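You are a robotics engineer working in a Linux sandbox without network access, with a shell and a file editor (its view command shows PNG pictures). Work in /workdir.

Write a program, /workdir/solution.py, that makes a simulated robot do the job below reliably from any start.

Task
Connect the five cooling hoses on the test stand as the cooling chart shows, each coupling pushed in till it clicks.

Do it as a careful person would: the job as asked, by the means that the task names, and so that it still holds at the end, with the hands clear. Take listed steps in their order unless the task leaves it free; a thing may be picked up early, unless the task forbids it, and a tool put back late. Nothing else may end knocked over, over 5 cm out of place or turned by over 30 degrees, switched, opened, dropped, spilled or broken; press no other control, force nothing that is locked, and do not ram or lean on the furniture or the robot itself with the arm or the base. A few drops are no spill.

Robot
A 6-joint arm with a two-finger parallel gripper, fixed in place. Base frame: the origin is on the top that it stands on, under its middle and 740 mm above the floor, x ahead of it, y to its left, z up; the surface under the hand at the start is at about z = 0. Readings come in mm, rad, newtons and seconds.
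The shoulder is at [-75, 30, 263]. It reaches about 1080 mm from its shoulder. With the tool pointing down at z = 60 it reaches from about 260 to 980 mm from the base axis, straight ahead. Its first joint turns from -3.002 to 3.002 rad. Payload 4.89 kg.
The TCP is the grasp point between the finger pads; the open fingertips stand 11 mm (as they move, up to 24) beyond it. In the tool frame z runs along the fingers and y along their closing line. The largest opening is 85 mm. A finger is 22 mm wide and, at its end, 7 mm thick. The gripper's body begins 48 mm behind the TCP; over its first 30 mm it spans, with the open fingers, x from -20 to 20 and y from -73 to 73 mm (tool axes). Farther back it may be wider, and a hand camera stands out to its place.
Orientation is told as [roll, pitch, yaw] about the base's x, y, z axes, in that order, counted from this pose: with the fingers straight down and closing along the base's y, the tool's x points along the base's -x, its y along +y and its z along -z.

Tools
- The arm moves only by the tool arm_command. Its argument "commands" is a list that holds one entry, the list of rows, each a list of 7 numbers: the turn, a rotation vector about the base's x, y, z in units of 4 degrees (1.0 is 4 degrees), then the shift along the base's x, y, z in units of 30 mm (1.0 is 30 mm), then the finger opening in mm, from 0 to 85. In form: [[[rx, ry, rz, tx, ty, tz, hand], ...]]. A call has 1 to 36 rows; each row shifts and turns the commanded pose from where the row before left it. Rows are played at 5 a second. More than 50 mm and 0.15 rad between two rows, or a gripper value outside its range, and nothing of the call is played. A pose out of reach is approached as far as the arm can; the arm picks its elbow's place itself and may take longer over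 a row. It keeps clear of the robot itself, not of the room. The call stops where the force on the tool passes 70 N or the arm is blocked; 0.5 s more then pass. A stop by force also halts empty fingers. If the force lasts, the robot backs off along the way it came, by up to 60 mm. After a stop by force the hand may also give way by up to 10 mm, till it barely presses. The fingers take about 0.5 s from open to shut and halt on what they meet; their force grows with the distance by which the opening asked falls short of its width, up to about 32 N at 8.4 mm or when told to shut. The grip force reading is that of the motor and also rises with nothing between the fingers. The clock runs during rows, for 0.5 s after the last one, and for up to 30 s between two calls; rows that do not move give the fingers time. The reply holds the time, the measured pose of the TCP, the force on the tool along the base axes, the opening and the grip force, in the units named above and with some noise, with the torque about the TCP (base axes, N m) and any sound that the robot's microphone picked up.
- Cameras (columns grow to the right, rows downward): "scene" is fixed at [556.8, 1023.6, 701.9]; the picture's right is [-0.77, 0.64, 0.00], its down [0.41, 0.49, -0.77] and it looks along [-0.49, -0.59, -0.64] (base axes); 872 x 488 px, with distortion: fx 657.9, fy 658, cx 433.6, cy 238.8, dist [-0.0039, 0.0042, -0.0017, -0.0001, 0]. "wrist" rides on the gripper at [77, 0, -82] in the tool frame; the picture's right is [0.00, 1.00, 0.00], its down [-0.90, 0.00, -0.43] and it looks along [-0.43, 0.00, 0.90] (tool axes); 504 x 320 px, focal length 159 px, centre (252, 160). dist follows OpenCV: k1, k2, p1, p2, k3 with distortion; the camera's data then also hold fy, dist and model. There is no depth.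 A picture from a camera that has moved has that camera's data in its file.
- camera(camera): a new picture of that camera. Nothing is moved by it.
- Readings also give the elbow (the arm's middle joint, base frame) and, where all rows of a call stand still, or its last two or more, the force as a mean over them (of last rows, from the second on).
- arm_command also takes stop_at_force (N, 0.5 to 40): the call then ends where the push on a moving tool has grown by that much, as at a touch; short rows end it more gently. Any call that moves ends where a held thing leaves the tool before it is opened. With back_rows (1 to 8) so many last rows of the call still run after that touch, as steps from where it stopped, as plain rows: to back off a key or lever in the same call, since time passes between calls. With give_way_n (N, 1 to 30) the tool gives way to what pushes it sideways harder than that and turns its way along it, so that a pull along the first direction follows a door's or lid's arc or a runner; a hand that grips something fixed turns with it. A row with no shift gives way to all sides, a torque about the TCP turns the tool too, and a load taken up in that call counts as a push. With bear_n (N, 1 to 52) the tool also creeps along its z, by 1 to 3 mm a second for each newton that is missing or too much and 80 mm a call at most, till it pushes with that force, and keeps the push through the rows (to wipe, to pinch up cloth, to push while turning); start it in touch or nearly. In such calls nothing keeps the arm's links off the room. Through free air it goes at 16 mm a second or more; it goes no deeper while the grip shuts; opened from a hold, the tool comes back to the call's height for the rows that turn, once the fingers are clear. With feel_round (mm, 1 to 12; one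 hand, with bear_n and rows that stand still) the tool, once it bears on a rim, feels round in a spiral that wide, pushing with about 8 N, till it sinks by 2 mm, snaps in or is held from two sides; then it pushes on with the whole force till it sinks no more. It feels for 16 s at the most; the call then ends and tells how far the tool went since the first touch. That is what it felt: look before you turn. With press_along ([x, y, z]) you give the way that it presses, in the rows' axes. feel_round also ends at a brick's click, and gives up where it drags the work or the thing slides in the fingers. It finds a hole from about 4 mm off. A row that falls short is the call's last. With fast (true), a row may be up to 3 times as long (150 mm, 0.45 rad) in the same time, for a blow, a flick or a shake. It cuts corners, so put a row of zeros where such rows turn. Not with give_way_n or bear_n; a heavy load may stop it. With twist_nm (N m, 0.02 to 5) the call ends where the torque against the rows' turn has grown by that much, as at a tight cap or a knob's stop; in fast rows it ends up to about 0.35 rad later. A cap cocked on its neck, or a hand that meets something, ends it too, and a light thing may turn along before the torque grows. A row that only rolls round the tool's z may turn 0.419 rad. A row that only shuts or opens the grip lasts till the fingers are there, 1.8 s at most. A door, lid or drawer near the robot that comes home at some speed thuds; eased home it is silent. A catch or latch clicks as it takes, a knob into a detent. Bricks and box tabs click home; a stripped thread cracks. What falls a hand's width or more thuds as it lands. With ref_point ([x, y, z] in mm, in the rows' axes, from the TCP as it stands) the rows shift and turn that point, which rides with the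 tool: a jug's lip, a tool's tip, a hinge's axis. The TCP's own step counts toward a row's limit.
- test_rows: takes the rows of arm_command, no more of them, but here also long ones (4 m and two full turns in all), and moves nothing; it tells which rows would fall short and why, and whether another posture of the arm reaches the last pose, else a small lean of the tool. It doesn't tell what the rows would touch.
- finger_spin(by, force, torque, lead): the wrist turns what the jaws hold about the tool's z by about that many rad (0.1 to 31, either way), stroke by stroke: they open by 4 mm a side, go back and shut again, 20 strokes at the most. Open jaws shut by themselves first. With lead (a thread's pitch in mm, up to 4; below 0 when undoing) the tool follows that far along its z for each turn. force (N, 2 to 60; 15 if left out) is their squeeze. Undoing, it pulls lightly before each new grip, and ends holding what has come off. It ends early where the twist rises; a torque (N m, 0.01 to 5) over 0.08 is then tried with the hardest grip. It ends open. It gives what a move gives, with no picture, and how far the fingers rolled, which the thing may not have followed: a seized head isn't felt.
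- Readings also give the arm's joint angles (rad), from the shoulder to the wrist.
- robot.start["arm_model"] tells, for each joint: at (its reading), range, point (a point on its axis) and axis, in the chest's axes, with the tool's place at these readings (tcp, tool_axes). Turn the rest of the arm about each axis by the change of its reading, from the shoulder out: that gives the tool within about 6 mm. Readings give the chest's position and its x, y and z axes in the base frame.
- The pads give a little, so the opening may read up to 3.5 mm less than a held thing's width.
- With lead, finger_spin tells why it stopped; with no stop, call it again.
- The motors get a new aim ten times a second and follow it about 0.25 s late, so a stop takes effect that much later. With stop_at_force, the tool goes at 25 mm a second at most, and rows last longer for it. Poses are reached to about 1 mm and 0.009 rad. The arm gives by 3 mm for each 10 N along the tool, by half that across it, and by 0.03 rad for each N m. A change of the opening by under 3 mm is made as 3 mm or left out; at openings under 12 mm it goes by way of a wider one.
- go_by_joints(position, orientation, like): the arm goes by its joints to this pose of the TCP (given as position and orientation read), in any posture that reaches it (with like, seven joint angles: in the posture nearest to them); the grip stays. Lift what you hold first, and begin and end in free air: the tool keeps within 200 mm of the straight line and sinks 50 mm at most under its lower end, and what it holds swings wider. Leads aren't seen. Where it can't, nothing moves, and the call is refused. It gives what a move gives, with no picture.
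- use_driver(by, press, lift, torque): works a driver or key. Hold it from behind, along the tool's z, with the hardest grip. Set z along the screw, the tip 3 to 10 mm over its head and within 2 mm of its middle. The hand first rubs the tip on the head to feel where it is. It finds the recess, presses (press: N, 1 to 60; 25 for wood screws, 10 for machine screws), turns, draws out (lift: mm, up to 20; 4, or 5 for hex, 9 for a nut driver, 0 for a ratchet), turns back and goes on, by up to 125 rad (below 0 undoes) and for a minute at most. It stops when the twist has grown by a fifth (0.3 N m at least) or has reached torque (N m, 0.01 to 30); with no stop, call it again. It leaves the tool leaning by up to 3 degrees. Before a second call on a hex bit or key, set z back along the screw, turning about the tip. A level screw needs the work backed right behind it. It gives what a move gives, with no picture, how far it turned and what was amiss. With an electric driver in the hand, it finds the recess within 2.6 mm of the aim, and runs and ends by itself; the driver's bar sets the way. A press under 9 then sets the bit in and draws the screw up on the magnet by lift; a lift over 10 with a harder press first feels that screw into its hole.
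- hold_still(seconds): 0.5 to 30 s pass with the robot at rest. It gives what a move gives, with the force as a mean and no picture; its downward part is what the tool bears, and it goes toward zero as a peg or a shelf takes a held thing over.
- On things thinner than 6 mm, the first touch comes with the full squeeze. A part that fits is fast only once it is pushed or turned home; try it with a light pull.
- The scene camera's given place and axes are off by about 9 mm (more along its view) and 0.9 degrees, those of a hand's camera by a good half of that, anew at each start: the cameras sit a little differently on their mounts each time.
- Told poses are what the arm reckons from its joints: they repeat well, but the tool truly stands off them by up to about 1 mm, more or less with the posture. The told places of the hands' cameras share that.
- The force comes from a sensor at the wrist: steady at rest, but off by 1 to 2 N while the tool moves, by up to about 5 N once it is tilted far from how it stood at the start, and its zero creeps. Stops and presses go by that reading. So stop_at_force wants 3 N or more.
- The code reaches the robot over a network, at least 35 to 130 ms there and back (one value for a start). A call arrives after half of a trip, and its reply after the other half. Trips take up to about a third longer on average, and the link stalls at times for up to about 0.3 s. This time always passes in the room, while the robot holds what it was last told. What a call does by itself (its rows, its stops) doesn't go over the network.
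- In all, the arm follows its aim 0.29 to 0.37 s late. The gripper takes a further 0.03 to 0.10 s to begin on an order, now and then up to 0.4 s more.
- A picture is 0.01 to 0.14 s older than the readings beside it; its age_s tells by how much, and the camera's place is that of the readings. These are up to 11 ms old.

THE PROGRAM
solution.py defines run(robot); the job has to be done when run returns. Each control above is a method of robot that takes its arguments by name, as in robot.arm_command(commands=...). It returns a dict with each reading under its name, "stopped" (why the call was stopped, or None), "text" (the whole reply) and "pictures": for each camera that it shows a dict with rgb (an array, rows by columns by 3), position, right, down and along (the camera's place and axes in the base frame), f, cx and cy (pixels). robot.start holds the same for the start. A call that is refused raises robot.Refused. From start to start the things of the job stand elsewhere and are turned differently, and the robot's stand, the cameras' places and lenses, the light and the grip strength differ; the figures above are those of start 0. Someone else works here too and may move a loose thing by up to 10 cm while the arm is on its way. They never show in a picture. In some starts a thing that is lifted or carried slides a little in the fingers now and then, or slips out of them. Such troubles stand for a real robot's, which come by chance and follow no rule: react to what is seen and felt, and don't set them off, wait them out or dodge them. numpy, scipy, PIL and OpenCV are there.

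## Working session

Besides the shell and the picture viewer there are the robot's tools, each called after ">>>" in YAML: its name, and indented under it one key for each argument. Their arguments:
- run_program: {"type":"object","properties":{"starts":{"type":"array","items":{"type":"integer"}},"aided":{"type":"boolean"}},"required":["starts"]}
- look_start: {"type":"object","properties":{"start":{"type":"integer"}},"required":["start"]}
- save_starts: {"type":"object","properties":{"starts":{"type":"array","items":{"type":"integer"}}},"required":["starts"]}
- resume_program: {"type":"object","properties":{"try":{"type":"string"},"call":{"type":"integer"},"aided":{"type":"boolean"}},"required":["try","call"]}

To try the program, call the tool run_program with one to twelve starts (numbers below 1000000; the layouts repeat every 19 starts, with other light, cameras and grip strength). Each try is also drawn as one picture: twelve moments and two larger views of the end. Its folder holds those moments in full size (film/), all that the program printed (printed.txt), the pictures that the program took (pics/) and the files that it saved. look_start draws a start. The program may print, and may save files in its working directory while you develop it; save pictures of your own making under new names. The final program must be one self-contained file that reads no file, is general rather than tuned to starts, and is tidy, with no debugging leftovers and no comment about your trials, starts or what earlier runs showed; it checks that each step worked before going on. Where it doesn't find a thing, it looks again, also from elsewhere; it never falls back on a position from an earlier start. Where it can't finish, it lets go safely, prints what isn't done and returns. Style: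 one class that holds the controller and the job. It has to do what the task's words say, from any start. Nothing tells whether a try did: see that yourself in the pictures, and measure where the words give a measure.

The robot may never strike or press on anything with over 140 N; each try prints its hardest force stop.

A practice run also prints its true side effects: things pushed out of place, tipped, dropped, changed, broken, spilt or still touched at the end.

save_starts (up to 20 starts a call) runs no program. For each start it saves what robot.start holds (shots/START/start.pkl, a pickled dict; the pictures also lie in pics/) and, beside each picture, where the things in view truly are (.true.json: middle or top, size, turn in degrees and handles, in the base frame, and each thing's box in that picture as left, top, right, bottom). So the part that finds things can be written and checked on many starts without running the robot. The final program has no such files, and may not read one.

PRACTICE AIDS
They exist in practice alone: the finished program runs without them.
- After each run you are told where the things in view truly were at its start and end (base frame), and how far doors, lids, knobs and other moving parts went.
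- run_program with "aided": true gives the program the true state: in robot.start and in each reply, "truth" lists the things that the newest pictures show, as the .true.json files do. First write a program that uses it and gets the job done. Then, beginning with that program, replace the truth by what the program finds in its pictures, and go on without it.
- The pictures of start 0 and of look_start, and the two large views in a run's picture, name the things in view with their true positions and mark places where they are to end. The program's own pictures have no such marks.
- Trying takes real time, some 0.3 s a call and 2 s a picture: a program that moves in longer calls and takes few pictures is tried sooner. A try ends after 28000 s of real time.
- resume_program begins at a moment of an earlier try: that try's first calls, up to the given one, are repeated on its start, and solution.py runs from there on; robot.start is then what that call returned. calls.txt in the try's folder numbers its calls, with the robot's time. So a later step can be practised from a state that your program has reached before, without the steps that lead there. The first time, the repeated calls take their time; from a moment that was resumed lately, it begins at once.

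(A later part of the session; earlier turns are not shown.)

```bash
cd /workdir; cat src/00_head.py src/10_arm.py
```

```text
"""Plugs the five cooling hoses into the test stand as its chart shows.

Lengths are in mm and angles in rad. A pose is a pair (position, rotation) of the TCP in the base frame. The stand
frame has s along the row of ports, t across it toward the chart and z up; its origin lies under the first port.
"""
import re
from types import SimpleNamespace as Record

import cv2
import numpy as np
from scipy import ndimage, optimize, sparse, spatial
from scipy.spatial.transform import Rotation

UP = np.array([0.0, 0.0, 1.0])
TOOL_DOWN = np.diag([-1.0, 1.0, -1.0])
WIDE = 85.0

# The stand: five blocks with two upright ports each, on a plate. Boxes are (s0, s1, t0, t1, z0, z1).
PORT_S = np.array([94.0 * (k // 2) + 42.0 * (k % 2) for k in range(10)])
PORT_Z = 45.5
PORT_NAMES = ("UPPER OUT", "UPPER IN", "LOWER IN", "LOWER OUT", "WATER FLOW", "WATER RETURN",
              "INVERTER IN", "INVERTER OUT", "METER IN", "METER OUT")
BLOCK_RGB = ((170, 80, 45), (170, 80, 45), (165, 125, 45), (60, 64, 62), (160, 160, 160))
STAND_BOXES = ([(-36, 454, -60, 50, 0, 10)] + [(s - 21, s + 63, -33, 25, 10, 45) for s in PORT_S[::2]]
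               + [(12, 30, 25, 45, 10, 62), (106, 124, 25, 45, 10, 62), (182, 236, 25, 46, 18, 34),
                  (265, 341, 25, 43, 10, 43)])
WARM_PARTS = (1, 2, 3, 6, 7, 8)

# The chart: a leaning board whose diagram has one coloured dot for each port, in the order of the stand.
CHART_SIZE = (420.0, 300.0)
CHART_BOX = (-216, 216, -4, 309, -4, 0)
CHART_LEANS = np.radians([60, 68, 76])
CHART_MIDDLE = np.array([[0.0, 130.0]])
CHART_DOTS = np.column_stack([(PORT_S - PORT_S.mean()) * 0.857, np.full(10, 181.0)])
CHART_KEYS = np.array([(-178.0, v) for v in (110, 88, 66, 44, 21)])

# The robot's own mounting plate, column and camera post, as boxes in the base frame.
MOUNT_BOXES = ((-120, 150, -215, 125, 70, 100), (-15, 135, -75, 75, 100, 330), (-110, -55, -195, -140, 100, 700),
               (-85, 85, -85, 85, 0, 70))

# The housings of shoulder and elbow end in balls beside the plane of the arm: (how far to its left, radius).
SHOULDER_BALL, ELBOW_BALL = (158.0, 60.0), (147.0, 55.0)

# A coupling along its axis, from the middle of its sleeve toward its tip: (from, to, radius).
STUB, SLEEVE, NUT, STEM = (-22.0, -9.0, 3.6), (-9.0, 9.0, 7.5), (9.0, 23.0, 8.2), (23.0, 35.5, 3.5)
SEATED = 23.0
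HOSE_RADIUS = 3.6
HOSE_LENGTH = {"blue": 324.0, "yellow": 274.0, "green": 324.0, "white": 254.0, "red": 324.0}
COLOURS = tuple(HOSE_LENGTH)
BRASS = len(COLOURS)

# A hose that hangs from a coupling leaning by HANG_LEAN has its free tip this far aside, and this much less than its
# length below.
HANG_LEAN, HANG_OUT, HANG_SHORT = 0.9, 130.0, 48.0

# Where a tip feels for a port's bore, in turn: (away from the hand, sideways).
POKES = ((0, 0), (2.5, 0), (-2.5, 0), (5, 0), (-5, 0), (1.2, 2.3), (1.2, -2.3), (7.5, 0), (-1.4, 2.3), (-1.4, -2.3),
         (10, 0), (-7.5, 0))

# How a coupling that binds in its port is tilted, in turn, in degrees that bring its top toward the hand.
ROCKS = (3, 6, 9, 4, 0, -3, -6, -9, -4, 0)

# The part of the bench, in the stand frame, on which hoses are looked for, the pitch of the grid that covers it, and
# the t of the wall behind it.
BENCH = (-160, 620, -236, 340, 0, 240)
VOXEL = 4.0
WALL = 465.0

# How many setbacks one hose may have before it is left.
PATIENCE = 7


def unit(v):
    v = np.asarray(v, float)
    return v / np.maximum(np.linalg.norm(v, axis=-1, keepdims=True), 1e-9)


def turn(vector):
    return Rotation.from_rotvec(vector).as_matrix()


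def turn_between(a, b):
    return Rotation.from_matrix(b @ a.T).as_rotvec()


def axes(z, x):
    """The rotation whose z axis is z and whose x axis is as near to x as can be."""
    z = unit(z)
    x = unit(x - z * np.dot(x, z))
    return np.column_stack([x, np.cross(z, x), z])


def heading(azimuth, elevation=0.0):
    level = np.cos(elevation)
    return np.stack(np.broadcast_arrays(np.cos(azimuth) * level, np.sin(azimuth) * level, np.sin(elevation)), -1)


def shifted(pose, offset):
    return pose[0] + offset, pose[1]


def backed_off(pose, distance):
    return shifted(pose, -distance * pose[1][:, 2])


def raised_to(pose, height):
    return shifted(pose, UP * max(height - pose[0][2], 0.0))


def ramp(value, low, high):
    return np.clip((value - low) / (high - low), 0.0, 1.0)


def lattice(*ranges):
    return np.stack(np.meshgrid(*ranges, indexing="ij"), -1).reshape(-1, len(ranges))


def box_skin(box, pitch):
    """Points on the top and the sides of a box."""
    low, high = np.array(box[::2], float), np.array(box[1::2], float)
    points = lattice(*[np.linspace(a, b, int(np.ceil((b - a) / pitch)) + 1) for a, b in zip(low, high)])
    return points[(points == high).any(1) | (points[:, :2] == low[:2]).any(1)]


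def balls(points, radius):
    return np.column_stack([points, np.broadcast_to(radius, len(points))])


def within(things, centre, reach):
    return things[np.linalg.norm(things[:, :3] - centre, axis=1) < reach]


def arch(start, end, length):
    """Points on a hose of this length that leaves two places straight up."""
    share = np.linspace(0, 1, 48)[:, None]
    for handle in range(20, 260, 6):
        points = (start + (end - start) * share ** 2 * (3 - 2 * share) + UP * handle * 3 * share * (1 - share))
        if np.linalg.norm(np.diff(points, axis=0), axis=1).sum() > length:
            break
    return points


def coupling_balls(centre, axis):
    return balls(centre + np.outer([-4, 1, 6, 11, 16, 20, 27, 32], axis), [8, 8, 8, 8.5, 8.5, 8.5, 3.5, 3.5])


class Setback(Exception):
    """A step did not work out; it may be tried again."""


class HoseJob:
    """The arm's controller and the job of connecting the hoses."""

    def __init__(self, robot):
        self.robot = robot
        self.heard = ""
        self.note(robot.start)
        self.aim = (self.position, self.rotation)
        self.came = []
        self.opening = WIDE
        self.arm = self.measure_arm(robot.start["arm_model"])
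        self.pan_range = (-np.pi, np.pi)

        self.lens_fault = np.zeros(6)
        self.balance = np.ones(3, np.float32)
        camera = self.make_view(robot.start["pictures"]["wrist"])
        self.camera_on_tool = (self.rotation.T @ (camera.position - self.position), self.rotation.T @ camera.rotation)

        self.stand = None
        self.chart = None
        self.chart_home = None
        self.slides_back = 0
        self.edge = BENCH[2]
        self.mount = np.vstack([balls(box_skin(box, 18), 14.0) for box in MOUNT_BOXES])
        self.fixtures = self.mount

        self.circuit = {}
        self.plugged = {}
        self.lines = {colour: np.zeros((0, 3)) for colour in COLOURS}
        self.ends = []
        self.free_end = {}
        self.held = None
        self.way_back = []
        self.working_on = []
        self.setbacks = dict.fromkeys(COLOURS, 0)
        self.tried = []
    # ---------------------------------------------------------------- the arm

    def note(self, reply):
        self.position = np.array(reply["position"], float)
        self.rotation = Rotation.from_euler("xyz", reply["orientation"]).as_matrix() @ TOOL_DOWN
        self.joints = np.delete(np.array(reply["joint angles"], float), 2)
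        self.force = np.array(reply["force"], float)
        self.width = float(reply["width"])
        self.heard += "".join(line for line in reply["text"].splitlines() if line.startswith("heard"))

    def measure_arm(self, model):
        point, axis = np.array(model["point"], float), np.array(model["axis"], float)
        left = axis[1]
        reach = abs(np.dot(np.array(model["tcp"]) - point[5], axis[6]))
        centre = np.array(model["tcp"]) - axis[6] * reach
        return Record(
            shoulder=point[0] + np.array(self.robot.start["chest position"], float),
            side=np.dot(centre - point[0], left),
            upper=np.linalg.norm(np.cross(point[3] - point[1], left)),
            fore=np.linalg.norm(np.cross(point[4] - point[3], left)),
            wrist=abs(np.dot(centre - point[4], axis[5])),
            hand=reach,
            limits=np.delete(np.array(model["range"], float), 2, axis=0))

    def solve(self, pose):
        """The joint angles for a pose and balls that cover wrist, forearm and elbow, or None if it is out of reach."""
        position, rotation = pose
        arm, tool = self.arm, rotation[:, 2]
        centre = position - arm.hand * tool
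        offset = centre - arm.shoulder
        radius = np.hypot(offset[0], offset[1])
        if radius < arm.side + 40:
            return None
        pan = np.arctan2(offset[1], offset[0]) - np.arcsin(arm.side / radius)
        out, left = heading(pan), heading(pan + np.pi / 2)
        bend = np.arccos(np.clip(tool @ left, -1, 1))
        pitch = np.arctan2(-tool @ out, -tool[2])
        link = np.sin(pitch) * UP - np.cos(pitch) * out
        wrist = centre + arm.wrist * link
        ahead, above = (wrist - arm.shoulder) @ out, wrist[2] - arm.shoulder[2]
        cosine = (ahead ** 2 + above ** 2 - arm.upper ** 2 - arm.fore ** 2) / (2 * arm.upper * arm.fore)
        if abs(cosine) > 0.97 or np.sin(bend) < 0.2:
            return None
        elbow = np.arccos(cosine)
        lift = np.arctan2(ahead, above) - np.arctan2(arm.fore * np.sin(elbow), arm.upper + arm.fore * cosine)
        roll = np.arctan2(np.cross(link, rotation[:, 0]) @ tool, link @ rotation[:, 0])
        joints = np.array([pan, lift, elbow, (lift + elbow - pitch + 1.3) % (2 * np.pi) - 1.3, bend, roll])
        if (joints < arm.limits[:, 0] + 0.06).any() or (joints > arm.limits[:, 1] - 0.06).any():
            return None
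        root = wrist - arm.side * left
        knee = arm.shoulder + arm.upper * (np.cos(lift) * UP + np.sin(lift) * out)
        chain = [np.linspace(centre - 20 * link, wrist, 4), np.linspace(wrist, root - 20 * left, 4),
                 np.linspace(root, knee, 8)]
        return joints, np.vstack([balls(np.vstack(chain), 42.0), [*(knee + ELBOW_BALL[0] * left), ELBOW_BALL[1]]])

    @staticmethod
    def rotation_at(joints):
        pan, lift, elbow, nod, bend, roll = joints
        return (turn(UP * pan) @ turn([0, lift + elbow - nod, 0]) @ turn([np.pi / 2 - bend, 0, 0])
                @ turn(-UP * roll) @ TOOL_DOWN)

    @staticmethod
    def hand_boxes(opening):
        """The y > 0 half of the hand as boxes (x0, x1, y0, y1, z0, z1) in the tool frame; the pad comes first."""
        y = opening / 2
        z = -77.5 + np.sqrt(57.5 ** 2 - (y - 5.7) ** 2)
        boxes = [(-11, 11, y, y + 7, z + 6, z + 44), (-7.5, 7.5, y + 6, y + 13.5, z, z + 37.5),
                 (-13.5, 13.5, y + 1, y + 14, z - 6, z + 7), (-13.5, 13.5, y + 7, y + 31, z - 13, z + 1),
                 (-20, 20, 0, 42, -105, -50), (-37, 37, 0, 37, -280, -85), (-55, -30, 0, 17, -121, -84),
                 (62, 97, 0, 22, -118, -83), (30, 70, 0, 15, -125, -97)]
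        for a, b in np.linspace((y + 25.5, z - 6.5), (58 + opening / 18, -63 - opening / 3.6), 4)[1:]:
            boxes.append((-15, 15, a - 11, a + 6, b - 7, b + 9))
        for a, b in np.linspace((y + 7.5, z), (13.2, -77.5), 4)[1:3]:
            boxes.append((-19.5, 19.5, a - 7, a + 7, b - 10, b + 10))
        return np.array(boxes, float)

    def gap(self, pose, boxes, obstacles):
        """The least distance from the hand to any of these balls; below zero they overlap."""
        local = (obstacles[:, :3] - pose[0]) @ pose[1]
        local[:, 1] = np.abs(local[:, 1])
        reach = obstacles[:, 3] + 25
        near = ((local > boxes[:, ::2].min(0) - reach[:, None]) & (local < boxes[:, 1::2].max(0) + reach[:, None]))
        near = near.all(1)
        if not near.any():
            return 25.0
        local = local[near, None]
        out = np.maximum(boxes[:, ::2] - local, local - boxes[:, 1::2])
        distance = np.linalg.norm(np.maximum(out, 0), axis=2) + np.minimum(out.max(2), 0)
        return min(25.0, (distance.min(1) - obstacles[near, 3]).min())

    @staticmethod
    def heights(pose, boxes):
        """How high the lowest corner of each of the hand's boxes is over the table."""
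        x, y, z = pose[1][2]
        return (pose[0][2] + np.minimum(x * boxes[:, 0], x * boxes[:, 1]) - abs(y) * boxes[:, 3]
                + np.minimum(z * boxes[:, 4], z * boxes[:, 5]))

    def passable(self, poses, margin=8.0, floor=25.0, obstacles=None, opening=None):
        """Whether the arm can follow these poses in one posture with room to spare."""
        obstacles = self.obstacles() if obstacles is None else obstacles
        opening = max(self.opening, 16.0) if opening is None else opening
        boxes, before = self.hand_boxes(opening), None
        for pose in poses:
            posture = self.solve(pose)
            if posture is None or (before is not None and np.abs(posture[0] - before).max() > 0.6):
                return False
            before, links = posture
            if not self.pan_range[0] < before[0] < self.pan_range[1] or self.heights(pose, boxes).min() < floor:
                return False
            _, t, z = self.on_stand(links[:, :3]).T
            if (t + links[:, 3]).max() > WALL - 12 or (z - links[:, 3] < np.where(t > self.edge - 45, 18, 0)).any():
                return False
            low = links[z < 330]
            if len(low) and (spatial.distance.cdist(low[:, :3], obstacles[:, :3]) - obstacles[:, 3]).min() < 50:
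                return False
            if self.gap(pose, boxes, obstacles) < margin:
                return False
        return True

    @staticmethod
    def line(start, end, step=40.0, angle=0.13, about=(0, 0, 0)):
        """Poses from start to end, along which the tool's point `about` goes straight."""
        swing = turn_between(start[1], end[1])
        a, b = start[0] + start[1] @ about, end[0] + end[1] @ about
        count = int(np.ceil(max(np.linalg.norm(b - a) / step, np.linalg.norm(swing) / angle, 1e-3)))
        rotations = [turn(swing * k / count) @ start[1] for k in range(1, count + 1)]
        return [(a + (b - a) * k / count - r @ about, r) for k, r in enumerate(rotations, 1)]

    def polyline(self, poses, **options):
        return [pose for a, b in zip(poses, poses[1:]) for pose in self.line(a, b, **options)]

    def swing(self, start, end):
        """Poses along a straight line, turned the way that the joints take, so that none passes its limit."""
        a, b = self.solve(start), self.solve(end)
        if a is None or b is None:
            return self.line(start, end)
        count = int(np.ceil(max(np.linalg.norm(end[0] - start[0]) / 40, np.abs(b[0] - a[0]).max() / 0.12, 1)))
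        shares = np.arange(1, count + 1) / count
        return [(start[0] + (end[0] - start[0]) * k, self.rotation_at(a[0] + (b[0] - a[0]) * k)) for k in shares]

    def rows(self, poses):
        """The command that takes the tool from its present aim through these poses."""
        rows = [[*np.degrees(turn_between(a[1], b[1])) / 4, *(b[0] - a[0]) / 30, self.opening]
                for a, b in zip([self.aim] + poses, poses)]
        return [np.array(rows).tolist()]

    def reachable(self, poses, later=False):
        """Asks the robot's own controller whether it would follow these poses, from here or, later, from the first."""
        def thinned(way, count):
            return way[::-1][::int(np.ceil(len(way) / count))][::-1]

        lead = thinned(self.swing(self.aim, raised_to(poses[0], 200)), 8) if later else []
        try:
            text = self.robot.test_rows(commands=self.rows(lead + thinned(poses, 35 - len(lead))))["text"]
        except self.robot.Refused:
            return False
        short = re.search(r"short: row ([\d, ]*\d)", text)
        return "every row is in reach" in text or bool(short and int(short[1].split(",")[-1]) <= len(lead))

    def play(self, poses, **options):
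        """Moves through the poses, noting the way it came; returns why the arm stopped early, or None."""
        poses = self.polyline([self.aim] + list(poses), step=48.0, angle=0.145)
        self.came = [self.aim]
        while poses:
            part, poses = poses[:36], poses[36:]
            try:
                reply = self.robot.arm_command(commands=self.rows(part), **options)
            except self.robot.Refused as refusal:
                return str(refusal)
            self.note(reply)
            misses = [np.linalg.norm(p - self.position) + 100 * np.linalg.norm(turn_between(r, self.rotation))
                      for p, r in part]
            if reply["stopped"] or "out of reach" in reply["text"]:
                self.came += part[:int(np.argmin(misses))]
                self.aim = (self.position, self.rotation)
                return reply["stopped"] or "it fell short"
            self.came += part
            self.aim = part[-1]
        return None

    def move(self, poses, **options):
        """Moves through free air; if the arm is stopped on the way, it comes back and the move fails."""
        stopped = self.play(poses, **options)
        slip, twist = self.position - self.aim[0], turn_between(self.aim[1], self.rotation)
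        if stopped or np.linalg.norm(slip) > 4 or np.linalg.norm(twist) > 0.04:
            self.play(self.came[::-1])
            self.aim = (self.position, self.rotation)
            raise Setback(f"a move ended early ({stopped or 'it fell short'})")
        self.aim = (self.aim[0] + 0.3 * slip, turn(0.3 * twist) @ self.aim[1])

    def feel(self, goal, step, force):
        """Goes straight toward a pose in short rows till something is felt; returns how far short of it that was."""
        start = self.aim
        if not self.play(self.line(start, goal, step=step), stop_at_force=force):
            return 0.0
        way = unit(goal[0] - start[0])
        self.aim = (start[0] + way * ((self.position - start[0]) @ way), goal[1])
        return float(np.linalg.norm(goal[0] - self.aim[0]))

    def set_opening(self, opening):
        self.opening = float(opening)
        self.play([self.aim])

    def route(self, goal, but=None):
        """A clear way for the hand from here to a pose, or None."""
        start, obstacles = self.aim, self.obstacles(but)
        if not self.passable([goal], obstacles=obstacles):
            return None
        boxes = self.hand_boxes(max(self.opening, 16.0))
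        margin = min(8.0, self.gap(start, boxes, obstacles) - 1)
        floor = min(25.0, self.heights(start, boxes).min() - 1)
        for height in (0, 150, 220, 300, 380, 460):
            for back in (0, 60):
                leave, enter = backed_off(start, back), backed_off(goal, back)
                first, last = raised_to(leave, height), raised_to(enter, height)
                poses = (self.polyline([start, leave, first]) + self.swing(first, last)
                         + self.polyline([last, enter, goal]))
                poses = [b for a, b in zip([start] + poses, poses) if self.apart(a, b)] or [goal]
                if self.passable(poses, margin, floor, obstacles) and self.reachable(poses):
                    return poses
        return None

    @staticmethod
    def apart(a, b):
        return np.linalg.norm(a[0] - b[0]) > 0.05 or np.abs(a[1] - b[1]).max() > 1e-3

    def travel(self, goal, but=None):
        """Brings the hand to rest at a pose if there is a clear way; tells whether there was."""
        poses = self.route(goal, but)
        if poses is not None:
            self.move(poses + poses[-1:])
        return poses is not None

    # ---------------------------------------------------------------- what is in the way

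    def world(self, points):
        """From the stand frame to the base frame."""
        return np.asarray(points, float) @ self.stand.rotation.T + self.stand.origin

    def on_stand(self, points):
        return (np.asarray(points, float) - self.stand.origin) @ self.stand.rotation

    def port(self, number):
        return self.world([PORT_S[number], 0, self.stand.top])

    def front(self):
        return -self.stand.rotation[:, 1]

    def update_fixtures(self):
        """Covers the robot's mount, the stand and the chart with balls; an unseen chart may be anywhere behind."""
        parts = [self.mount] + [balls(self.world(box_skin(box, 6)), 0.0) for box in STAND_BOXES]
        if self.chart is None:
            parts.append(balls(self.world(box_skin((-40, 520, 150, WALL, 0, 260), 20)), 15.0))
        else:
            width, height = CHART_SIZE
            face = lattice(np.linspace(-width / 2, width / 2, 36), np.linspace(0, height, 26))
            parts.append(balls(self.chart_points(self.chart, face), 7.0 + face[:, 1] / 40))
        self.fixtures = np.vstack(parts)

    def solids(self):
        """What must not be touched: the fixtures and the couplings that are home."""
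        return np.vstack([self.fixtures] + [coupling_balls(self.port(k) + UP * SEATED, -UP) for k in self.plugged])

    def loose_things(self, but=None, whole=False):
        """The hoses and loose couplings as last seen, leaving out one coupling and its hose, next to it or whole."""
        parts = [np.zeros((0, 4))]
        for colour, points in self.lines.items():
            if but is not None and colour == but.colour:
                points = points[np.linalg.norm(points - but.centre, axis=1) > (np.inf if whole else 38)]
            parts.append(balls(points, HOSE_RADIUS))
        for end in self.ends:
            if but is None or np.linalg.norm(end.centre - but.centre) > 11:
                parts.append(coupling_balls(end.centre, end.axis))
        return np.vstack(parts)

    def arches(self, but=None):
        """Roughly where the hoses rise that have been plugged in, with a margin."""
        parts = [np.zeros((0, 4))]
        for colour, ports in self.circuit.items():
            feet = [self.port(number) + UP * (SEATED + 9) for number in ports if number in self.plugged]
            if len(feet) == 1 and colour in self.free_end and but is None:
                feet.append(self.free_end[colour] + UP * 45)
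            if len(feet) == 2:
                points = arch(*feet, HOSE_LENGTH[colour] - 18)
                parts.append(balls(points, 4 + 20 * ramp(points[:, 2], 70, 150)))
        return np.vstack(parts)

    def obstacles(self, but=None):
        return np.vstack([self.solids(), self.loose_things(but), self.arches(but)])
```

```bash
cd /workdir; cat src/20_see.py src/25_chart.py
```

```text
    # ---------------------------------------------------------------- pictures

    def make_view(self, picture, wrist=True):
        rgb = np.asarray(picture["rgb"])
        told = np.column_stack([picture["right"], picture["down"], picture["along"]]).astype(float)
        view = Record(rgb=rgb, wrist=wrist, told=(np.array(picture["position"], float), told), focal=picture["f"],
                      centre=np.array([picture["cx"], picture["cy"]], float) - 0.5, maps=None,
                      tool=(self.position, self.rotation), free=np.ones(rgb.shape[:2], np.float32))
        self.place_camera(view, self.lens_fault if wrist else np.zeros(6))
        if wrist:
            self.mask_hand(view)
        return view

    @staticmethod
    def place_camera(view, fault):
        view.position = view.told[0] + view.told[1] @ fault[:3]
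        view.rotation = view.told[1] @ turn(fault[3:])

    def mask_hand(self, view):
        boxes = self.hand_boxes(self.width)
        for box in boxes[boxes[:, 5] > -80]:
            corners = lattice(box[:2], box[2:4], np.maximum(box[4:], -75))
            for side in (1, -1):
                pixels, _ = self.project(view, corners * (1, side, 1) @ self.rotation.T + self.position)
                cv2.fillConvexPoly(view.free, cv2.convexHull(np.round(pixels).astype(np.int32)), 0.0)

    def snap(self, camera="wrist"):
        return self.make_view(self.robot.camera(camera=camera)["pictures"][camera], camera == "wrist")

    @staticmethod
    def project(view, points):
        local = (points - view.position) @ view.rotation
        depth = local[..., 2]
        pixels = local[..., :2] / np.maximum(depth, 1.0)[..., None] * view.focal + view.centre
        return np.clip(pixels, -5000, 5000), depth

    def sample(self, view, image, points):
        """The values of an image where these points appear; zero outside it."""
        pixels = self.project(view, points)[0].astype(np.float32)
        flat = pixels.reshape(-1, 2)
        padded = np.vstack([flat, np.zeros((-len(flat) % 256, 2), np.float32)]).reshape(-1, 256, 2)
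        values = cv2.remap(image, padded, None, cv2.INTER_LINEAR, borderMode=cv2.BORDER_CONSTANT)
        return values.reshape((-1,) + image.shape[2:])[:len(flat)].reshape(pixels.shape[:-1] + image.shape[2:])

    def camera_pose(self, target, azimuth, elevation, distance, above=0.15):
        """The tool pose that shows a point from a direction; azimuth 0 is the stand's front.

        The point appears `above` rad over the picture's middle, clear of the fingers.
        """
        place, axes_on_tool = self.camera_on_tool
        azimuth += self.stand.yaw - np.pi / 2
        along = -heading(azimuth, elevation + above)
        camera = axes(along, heading(azimuth + np.pi / 2))
        rotation = camera @ axes_on_tool.T
        return target + distance * heading(azimuth, elevation) - rotation @ place, rotation

    def look(self, target, choices):
        """Takes a picture of a point from the first of these (azimuth, elevation, distance) that the arm can take."""
        for azimuth, elevation, distance in choices:
            if self.travel(self.camera_pose(target, np.radians(azimuth), np.radians(elevation), distance)):
                return self.snap()
        return None

    def look_at(self, s, t, azimuth, elevation, distance, z=0.0):
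        """A picture of a place in the stand frame, from about this direction, or None."""
        return self.look(self.world([s, t, z]),
                         [(azimuth * share, elevation + tilt, distance + back) for back in (0, 40, 90)
                          for share, tilt in ((1, 0), (1, -10 if elevation > 60 else 10), (0.5, 0))])

    def look_round(self, places):
        """Pictures of all these places that the arm can show."""
        self.opening = WIDE
        return [view for view in (self.look_at(*place) for place in places) if view is not None]

    # ---------------------------------------------------------------- finding the stand

    @staticmethod
    def tones(rgb):
        """Redness, yellowness and lightness, none of which changes its pattern with the exposure."""
        r, g, b = np.moveaxis(np.log(rgb.astype(np.float32) + 12), -1, 0)
        return np.stack([1.5 * (r - g), g - b, 0.6 * g], -1)

    def stand_pattern(self, pitch):
        s, t = np.meshgrid(np.arange(-21, 439, 1.0), np.arange(-33, 25, 1.0))
        rgb = np.full(s.shape + (3,), 70.0, np.float32)
        for block, colour in enumerate(BLOCK_RGB):
            rgb[np.abs(s - 94 * block - 21) < 42] = colour
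        across = np.abs(s[..., None] - PORT_S).min(-1)
        rgb[(across < 18.5) & (np.abs(t + 24.5) < 6.5)] = 190
        rgb[np.hypot(across, t) < 9] = 130
        rgb[np.hypot(across, t) < 4] = 30
        return self.tones(cv2.resize(rgb, None, fx=1 / pitch, fy=1 / pitch, interpolation=cv2.INTER_AREA))

    def match_stand(self, view, middle, span, yaws, pitch):
        """Slides the pattern of the blocks over a top view; returns the best likeness and the stand's pose."""
        pattern, image = self.stand_pattern(pitch), self.tones(cv2.GaussianBlur(view.rgb, (0, 0), 0.8))
        s, t = np.arange(-span - 230, span + 230, pitch), np.arange(-span - 30, span + 30, pitch)
        plane = np.stack(np.broadcast_arrays(s[None], t[:, None], 0.0), -1)
        best = (-1.0, None)
        for yaw in yaws:
            rotation = turn(UP * yaw)
            points = plane @ rotation.T + (middle[0], middle[1], PORT_Z)
            pixels = self.project(view, points)[0].astype(np.float32)
            top = cv2.remap(image, pixels, None, cv2.INTER_LINEAR, borderMode=cv2.BORDER_REPLICATE)
            likeness = cv2.matchTemplate(top, pattern, cv2.TM_CCOEFF_NORMED)
            _, score, _, (column, row) = cv2.minMaxLoc(likeness)
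            if score > best[0]:
                corner = points[row, column] * (1, 1, 0)
                best = (score, self.stand_at(corner + rotation @ (21.5 - pitch / 2, 33.5 - pitch / 2, 0), yaw))
        return best

    @staticmethod
    def stand_at(origin, yaw, top=PORT_Z):
        return Record(origin=np.array([origin[0], origin[1], 0.0]), yaw=yaw, rotation=turn(UP * yaw), top=top)

    def spot_stand(self, view):
        """Takes the stand's pose from a picture that shows most of it; tells whether it did."""
        ahead = view.position + view.rotation[:, 2] * min(view.position[2] / max(-view.rotation[2, 2], 0.05), 1000)
        score, stand = self.match_stand(view, ahead, 480, np.radians(np.arange(0, 360, 3)), 5.0)
        middle = stand.origin + stand.rotation[:, 0] * PORT_S.mean()
        score, stand = self.match_stand(view, middle, 30, stand.yaw + np.radians(np.arange(-3, 3.1, 0.5)), 2.0)
        if score < 0.5:
            return False
        self.stand = stand
        self.update_fixtures()
        return True

    def find_port(self, view, centre, span):
        """The pixel of the dark bore in its bright ring near a port's supposed place, or None."""
        steps = np.arange(-span - 8, span + 8.01, 0.5)
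        points = centre + np.stack(np.broadcast_arrays(steps[None], steps[:, None], 0.0), -1)
        if np.linalg.norm(centre - view.position) > 300 or self.sample(view, view.free, points).min() < 0.99:
            return None
        patch = self.sample(view, view.rgb.min(2).astype(np.float32), points)
        radius = np.hypot(*np.meshgrid(np.arange(-8, 8.01, 0.5), np.arange(-8, 8.01, 0.5))).astype(np.float32)
        likeness = cv2.matchTemplate(patch, ramp(radius, 3.5, 5.5), cv2.TM_CCOEFF_NORMED, mask=(radius <= 8) * np.float32(1))
        likeness = cv2.resize(np.nan_to_num(likeness, posinf=0, neginf=0), None, fx=5, fy=5, interpolation=cv2.INTER_CUBIC)
        _, score, _, spot = cv2.minMaxLoc(likeness)
        offset = (np.array(spot) - 2) / 10 - span
        return self.project(view, centre + np.append(offset, 0))[0] if score > 0.7 else None

    def calibrate(self, views):
        """Solves for the stand's pose and the hand camera's true seat from the ports in several pictures."""
        def adopt(values):
            self.stand, self.lens_fault = self.stand_at(values[:2], values[2], values[3]), values[4:]
            for view in views:
                self.place_camera(view, self.lens_fault)

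        def misses(values):
            adopt(values)
            ports = [self.port(number) for number in range(10)]
            pixels = [self.project(view, ports[number])[0] - pixel for view, number, pixel in sightings]
            return np.concatenate(pixels + [(values[3:] - (PORT_Z, 0, 0, 0, 0, 0, 0)) / (0.6, 20, 20, 20, 0.03, 0.03, 0.03)])

        values = np.array([*self.stand.origin[:2], self.stand.yaw, self.stand.top, *self.lens_fault])
        for span in (14, 5, 3):
            sightings = [(view, number, self.find_port(view, self.port(number), span))
                         for view in views for number in range(10)]
            sightings = [sighting for sighting in sightings if sighting[2] is not None]
            if len(sightings) < 16:
                return False
            fit = optimize.least_squares(misses, values, loss="soft_l1", f_scale=0.5, x_scale="jac")
            values = fit.x
            adopt(values)
        self.update_fixtures()
        return np.median(np.abs(fit.fun)) < 0.5

    # ---------------------------------------------------------------- the chart

    @staticmethod
    def chart_points(places, spots):
        """Where spots (across, up) of the chart's face are when it stands at (x, y, yaw, lean)."""
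        places = np.asarray(places, float)[..., None, :]
        across, back = spots[:, 0], spots[:, 1] * np.cos(places[..., 3])
        cosine, sine = np.cos(places[..., 2]), np.sin(places[..., 2])
        x, y = places[..., 0] + across * cosine - back * sine, places[..., 1] + across * sine + back * cosine
        return np.stack(np.broadcast_arrays(x, y, 4 + spots[:, 1] * np.sin(places[..., 3])), -1)

    @staticmethod
    def chart_axes(place):
        """The directions across the chart, up its face and out of it."""
        return turn(UP * place[2]) @ turn([place[3], 0, 0])

    def spot_chart(self, view):
        """Finds the chart as a pale board with colour where its keys and dots are; tells whether it did."""
        rgb = view.rgb.astype(np.float32) * self.balance
        pale = np.log(rgb.min(2) + 12)
        vivid = ramp(1 - (rgb.min(2) + 8) / (rgb.max(2) + 8), 0.35, 0.6) * ramp(rgb.max(2), 25, 60)
        half, height = CHART_SIZE[0] / 2, CHART_SIZE[1]
        rim = np.array([(u, v, 0, side) for u in np.linspace(-190, 190, 8) for v, side in ((0, -1), (height, 1))]
                       + [(side * half, v, side, 0) for v in np.linspace(20, 280, 6) for side in (-1, 1)])
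        marks = np.vstack([CHART_KEYS, CHART_DOTS])

        def likeness(places, blur):
            sigma = max(blur * view.focal / np.linalg.norm(view.position - self.world([209, 300, 130])), 0.4)
            maps = cv2.GaussianBlur(np.dstack([pale, vivid]), (0, 0), sigma)
            inside, outside = [self.chart_points(places, rim[:, :2] + rim[:, 2:] * side * (3 + blur)) for side in (-1, 1)]
            seen = self.sample(view, view.free, inside) * self.sample(view, view.free, outside) > 0.99
            edge = self.sample(view, maps, inside)[..., 0] - self.sample(view, maps, outside)[..., 0]
            colour = self.sample(view, maps, self.chart_points(places, marks))[..., 1]
            return (np.clip(edge / 0.25, -1, 1) * seen).mean(-1) + colour.mean(-1)

        spots = lattice(np.arange(-50, 470, 10), np.arange(90, 400, 10), np.radians(np.arange(-48, 49, 4)), CHART_LEANS)
        places = np.column_stack([self.world(spots[:, :3] * (1, 1, 0))[:, :2], spots[:, 2:] + (self.stand.yaw, 0)])
        for blur, step in ((6, 4.0), (3, 1.5), (1, 0.5)):
            scores = np.concatenate([likeness(part, blur) for part in np.array_split(places, 12)])
            places = places[np.argmax(scores)] + lattice(*[np.arange(-3, 4)] * 4) * step / (1, 1, 200, 200)
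        scores = likeness(places, 1)
        if scores.max() < 0.8:
            return False
        self.chart = places[np.argmax(scores)]
        self.update_fixtures()
        return True

    def read_chart(self, view):
        """Reads each port's colour off the diagram; tells whether that gave two ports for each hose."""
        patch = lattice([-2.5, 0, 2.5], [-2.5, 0, 2.5])
        rgb = view.rgb.astype(np.float32)
        paper = self.chart_points(self.chart, lattice(np.linspace(-180, 180, 25), np.linspace(10, 290, 25)))
        paper = self.sample(view, rgb, paper)
        paper = paper[(paper.min(1) > np.median(paper.min(1))) & (paper.max(1) < 250)]
        paper = np.median(paper, axis=0) if len(paper) > 20 else np.ones(3)
        names = []
        for dot in CHART_DOTS:
            points = self.chart_points(self.chart, dot + patch)
            r, g, b = np.log(np.median(self.sample(view, rgb, points), axis=0) / paper + 1e-3)
            if self.sample(view, view.free, points).min() < 0.99:
                return False
            leads = {"blue": b - g, "green": g - max(r, b), "red": r - g - 0.2, "yellow": min(r, g) - b, "white": 0.22}
            names.append(max(leads, key=leads.get))
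        if any(names.count(colour) != 2 for colour in COLOURS):
            return False
        self.circuit = {colour: [port for port, name in enumerate(names) if name == colour] for colour in COLOURS}
        return True

    # ---------------------------------------------------------------- keeping the shoulder off the chart

    def chart_views(self):
        """Pictures of the chart's face, from one direction after another."""
        self.opening = WIDE
        for choice in ((0, 35, 380), (0, 45, 420), (30, 45, 400), (-30, 45, 400), (0, 65, 400), (55, 55, 380),
                       (-55, 55, 380), (90, 65, 380), (-90, 65, 380), (120, 80, 380), (0, 85, 350)):
            middle = self.world([260, 280, 130])
            if self.chart is not None:
                middle = self.chart_points(self.chart, CHART_MIDDLE)[0]
            view = self.look(middle, [choice])
            if view is not None:
                yield view

    def find_chart(self):
        return any(self.spot_chart(view) for view in self.chart_views())

    def shoulder_gaps(self, chart, pans):
        """How far the shoulder's housing stays from the chart at these angles of the first joint."""
        width, height = CHART_SIZE
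        face = self.chart_points(chart, lattice(np.linspace(-width / 2, width / 2, 43), np.linspace(150, height, 16)))
        left, radius = SHOULDER_BALL
        return np.min([spatial.distance.cdist(self.arm.shoulder + share * left * heading(pans + np.pi / 2), face).min(1)
                       for share in (0.7, 1.0)], axis=0) - radius

    def shoulder_room(self, chart):
        """The least of those gaps while the arm works round the stand."""
        x, y, _ = (self.world(lattice([-40, 470], [-330, 120], [0])) - self.arm.shoulder).T
        pans = np.arctan2(y, x) - np.arcsin(np.minimum(self.arm.side / np.hypot(x, y), 1))
        return self.shoulder_gaps(chart, np.linspace(pans.min(), pans.max(), 60)).min()

    def mind_shoulder(self):
        """Limits the first joint to the angles that it can get to without the shoulder nearing the chart."""
        pans, now = np.linspace(-np.pi, np.pi, 361), self.joints[0]
        margin = min(18, self.shoulder_gaps(self.chart, np.array([now]))[0] - 2)
        barred = pans[self.shoulder_gaps(self.chart, pans) < margin]
        self.pan_range = (barred[barred < now].max(initial=-np.pi), barred[barred > now].min(initial=np.pi))

    def chart_grip(self, chart, height, tilt, flip):
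        """The pose with the pads on both faces of the chart, at its far edge."""
        side, (across, up, normal) = self.far_side(), self.chart_axes(chart).T
        point = self.chart_points(chart, np.array([[side * (CHART_SIZE[0] / 2 - 4), height]]))[0] - 2 * normal
        return point, axes(-np.cos(tilt) * side * across - np.sin(tilt) * up, flip * up)

    def plan_slide(self, targets):
        """The first of these places to which the hand can slide the chart, with the poses before and after, or None."""
        for target in targets:
            for grip in lattice([70, 58, 95], [0.42, 0.5, 0.35, 0.6, 0.25], [1, -1]):
                first, last = self.chart_grip(self.chart, *grip), self.chart_grip(target, *grip)
                way = self.polyline([backed_off(first, 55), first, last, backed_off(last, 42)], step=20.0)
                if (self.passable(way, 0.0, 12.0, self.mount) and self.passable([first], 0.0, 12.0)
                        and self.route(backed_off(first, 55)) is not None and self.reachable(way, later=True)):
                    return target, first, last
        return None

    def slide_chart(self, targets):
        """Takes the chart by its far edge and slides it to one of these places."""
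        self.opening = 45.0
        plan = self.plan_slide(targets)
        if plan is None or not self.travel(backed_off(plan[1], 55)):
            raise Setback("the hand cannot get at the chart")
        target, first, last = plan
        if self.feel(first, 5.0, 4) > 12:
            self.play([backed_off(first, 55)])
            raise Setback("the fingers did not get round the chart's edge")
        self.set_opening(0)
        self.dbg('chart held', self.width, self.force, target - self.chart, pic=True)  #DBG
        if not self.play(self.line(self.aim, last, step=4.0, angle=0.02), stop_at_force=25):
            self.chart = target
            self.update_fixtures()
        self.dbg('chart slid', self.width, self.force, self.position - last[0], pic=True)  #DBG
        self.set_opening(45)
        self.play(self.line(self.aim, backed_off(self.aim, 42), step=12.0))

    def far_side(self):
        """Which way along the stand leads away from the robot."""
        return np.sign(PORT_S.mean() - self.on_stand(self.arm.shoulder)[0])

    def make_room(self):
        """Slides the chart a little away from the robot if it stands where the shoulder has to swing."""
        for _ in range(3):
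            self.mind_shoulder()
            if not self.find_chart():
                raise Setback("did not find the chart")
            self.dbg('room', self.chart, self.shoulder_room(self.chart))  #DBG
            if self.shoulder_room(self.chart) > 2:
                self.pan_range = (-np.pi, np.pi)
                return
            self.mind_shoulder()
            self.chart_home = self.chart if self.chart_home is None else self.chart_home
            skew, away = self.chart[2] - self.stand.yaw, self.far_side() * self.stand.rotation[:2, 0]
            targets = [self.chart + (*(distance * away), -share * skew, 0)
                       for distance in range(20, 150, 10) for share in (0, 1, 1.4)]
            self.slide_chart([place for place in targets if self.shoulder_room(place) > 14][:9])
        raise Setback("the chart stands in the way of the arm")

    def put_chart_back(self):
        """Slides the chart back to where it stood, if it had to be moved."""
        while self.chart_home is not None:
            if not self.find_chart():
                raise Setback("did not find the chart")
            miss = self.chart - self.chart_home
            self.dbg('chart back', miss)  #DBG
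            if np.hypot(*miss[:2]) < 20 and abs(miss[2]) < 0.1:
                self.chart_home = None
            elif self.slides_back == 3:
                raise Setback("the chart does not go back to its place")
            else:
                self.slides_back += 1
                self.slide_chart([self.chart - share * miss * (1, 1, 1, 0) for share in (1, 0.8)])
                self.mind_shoulder()
```

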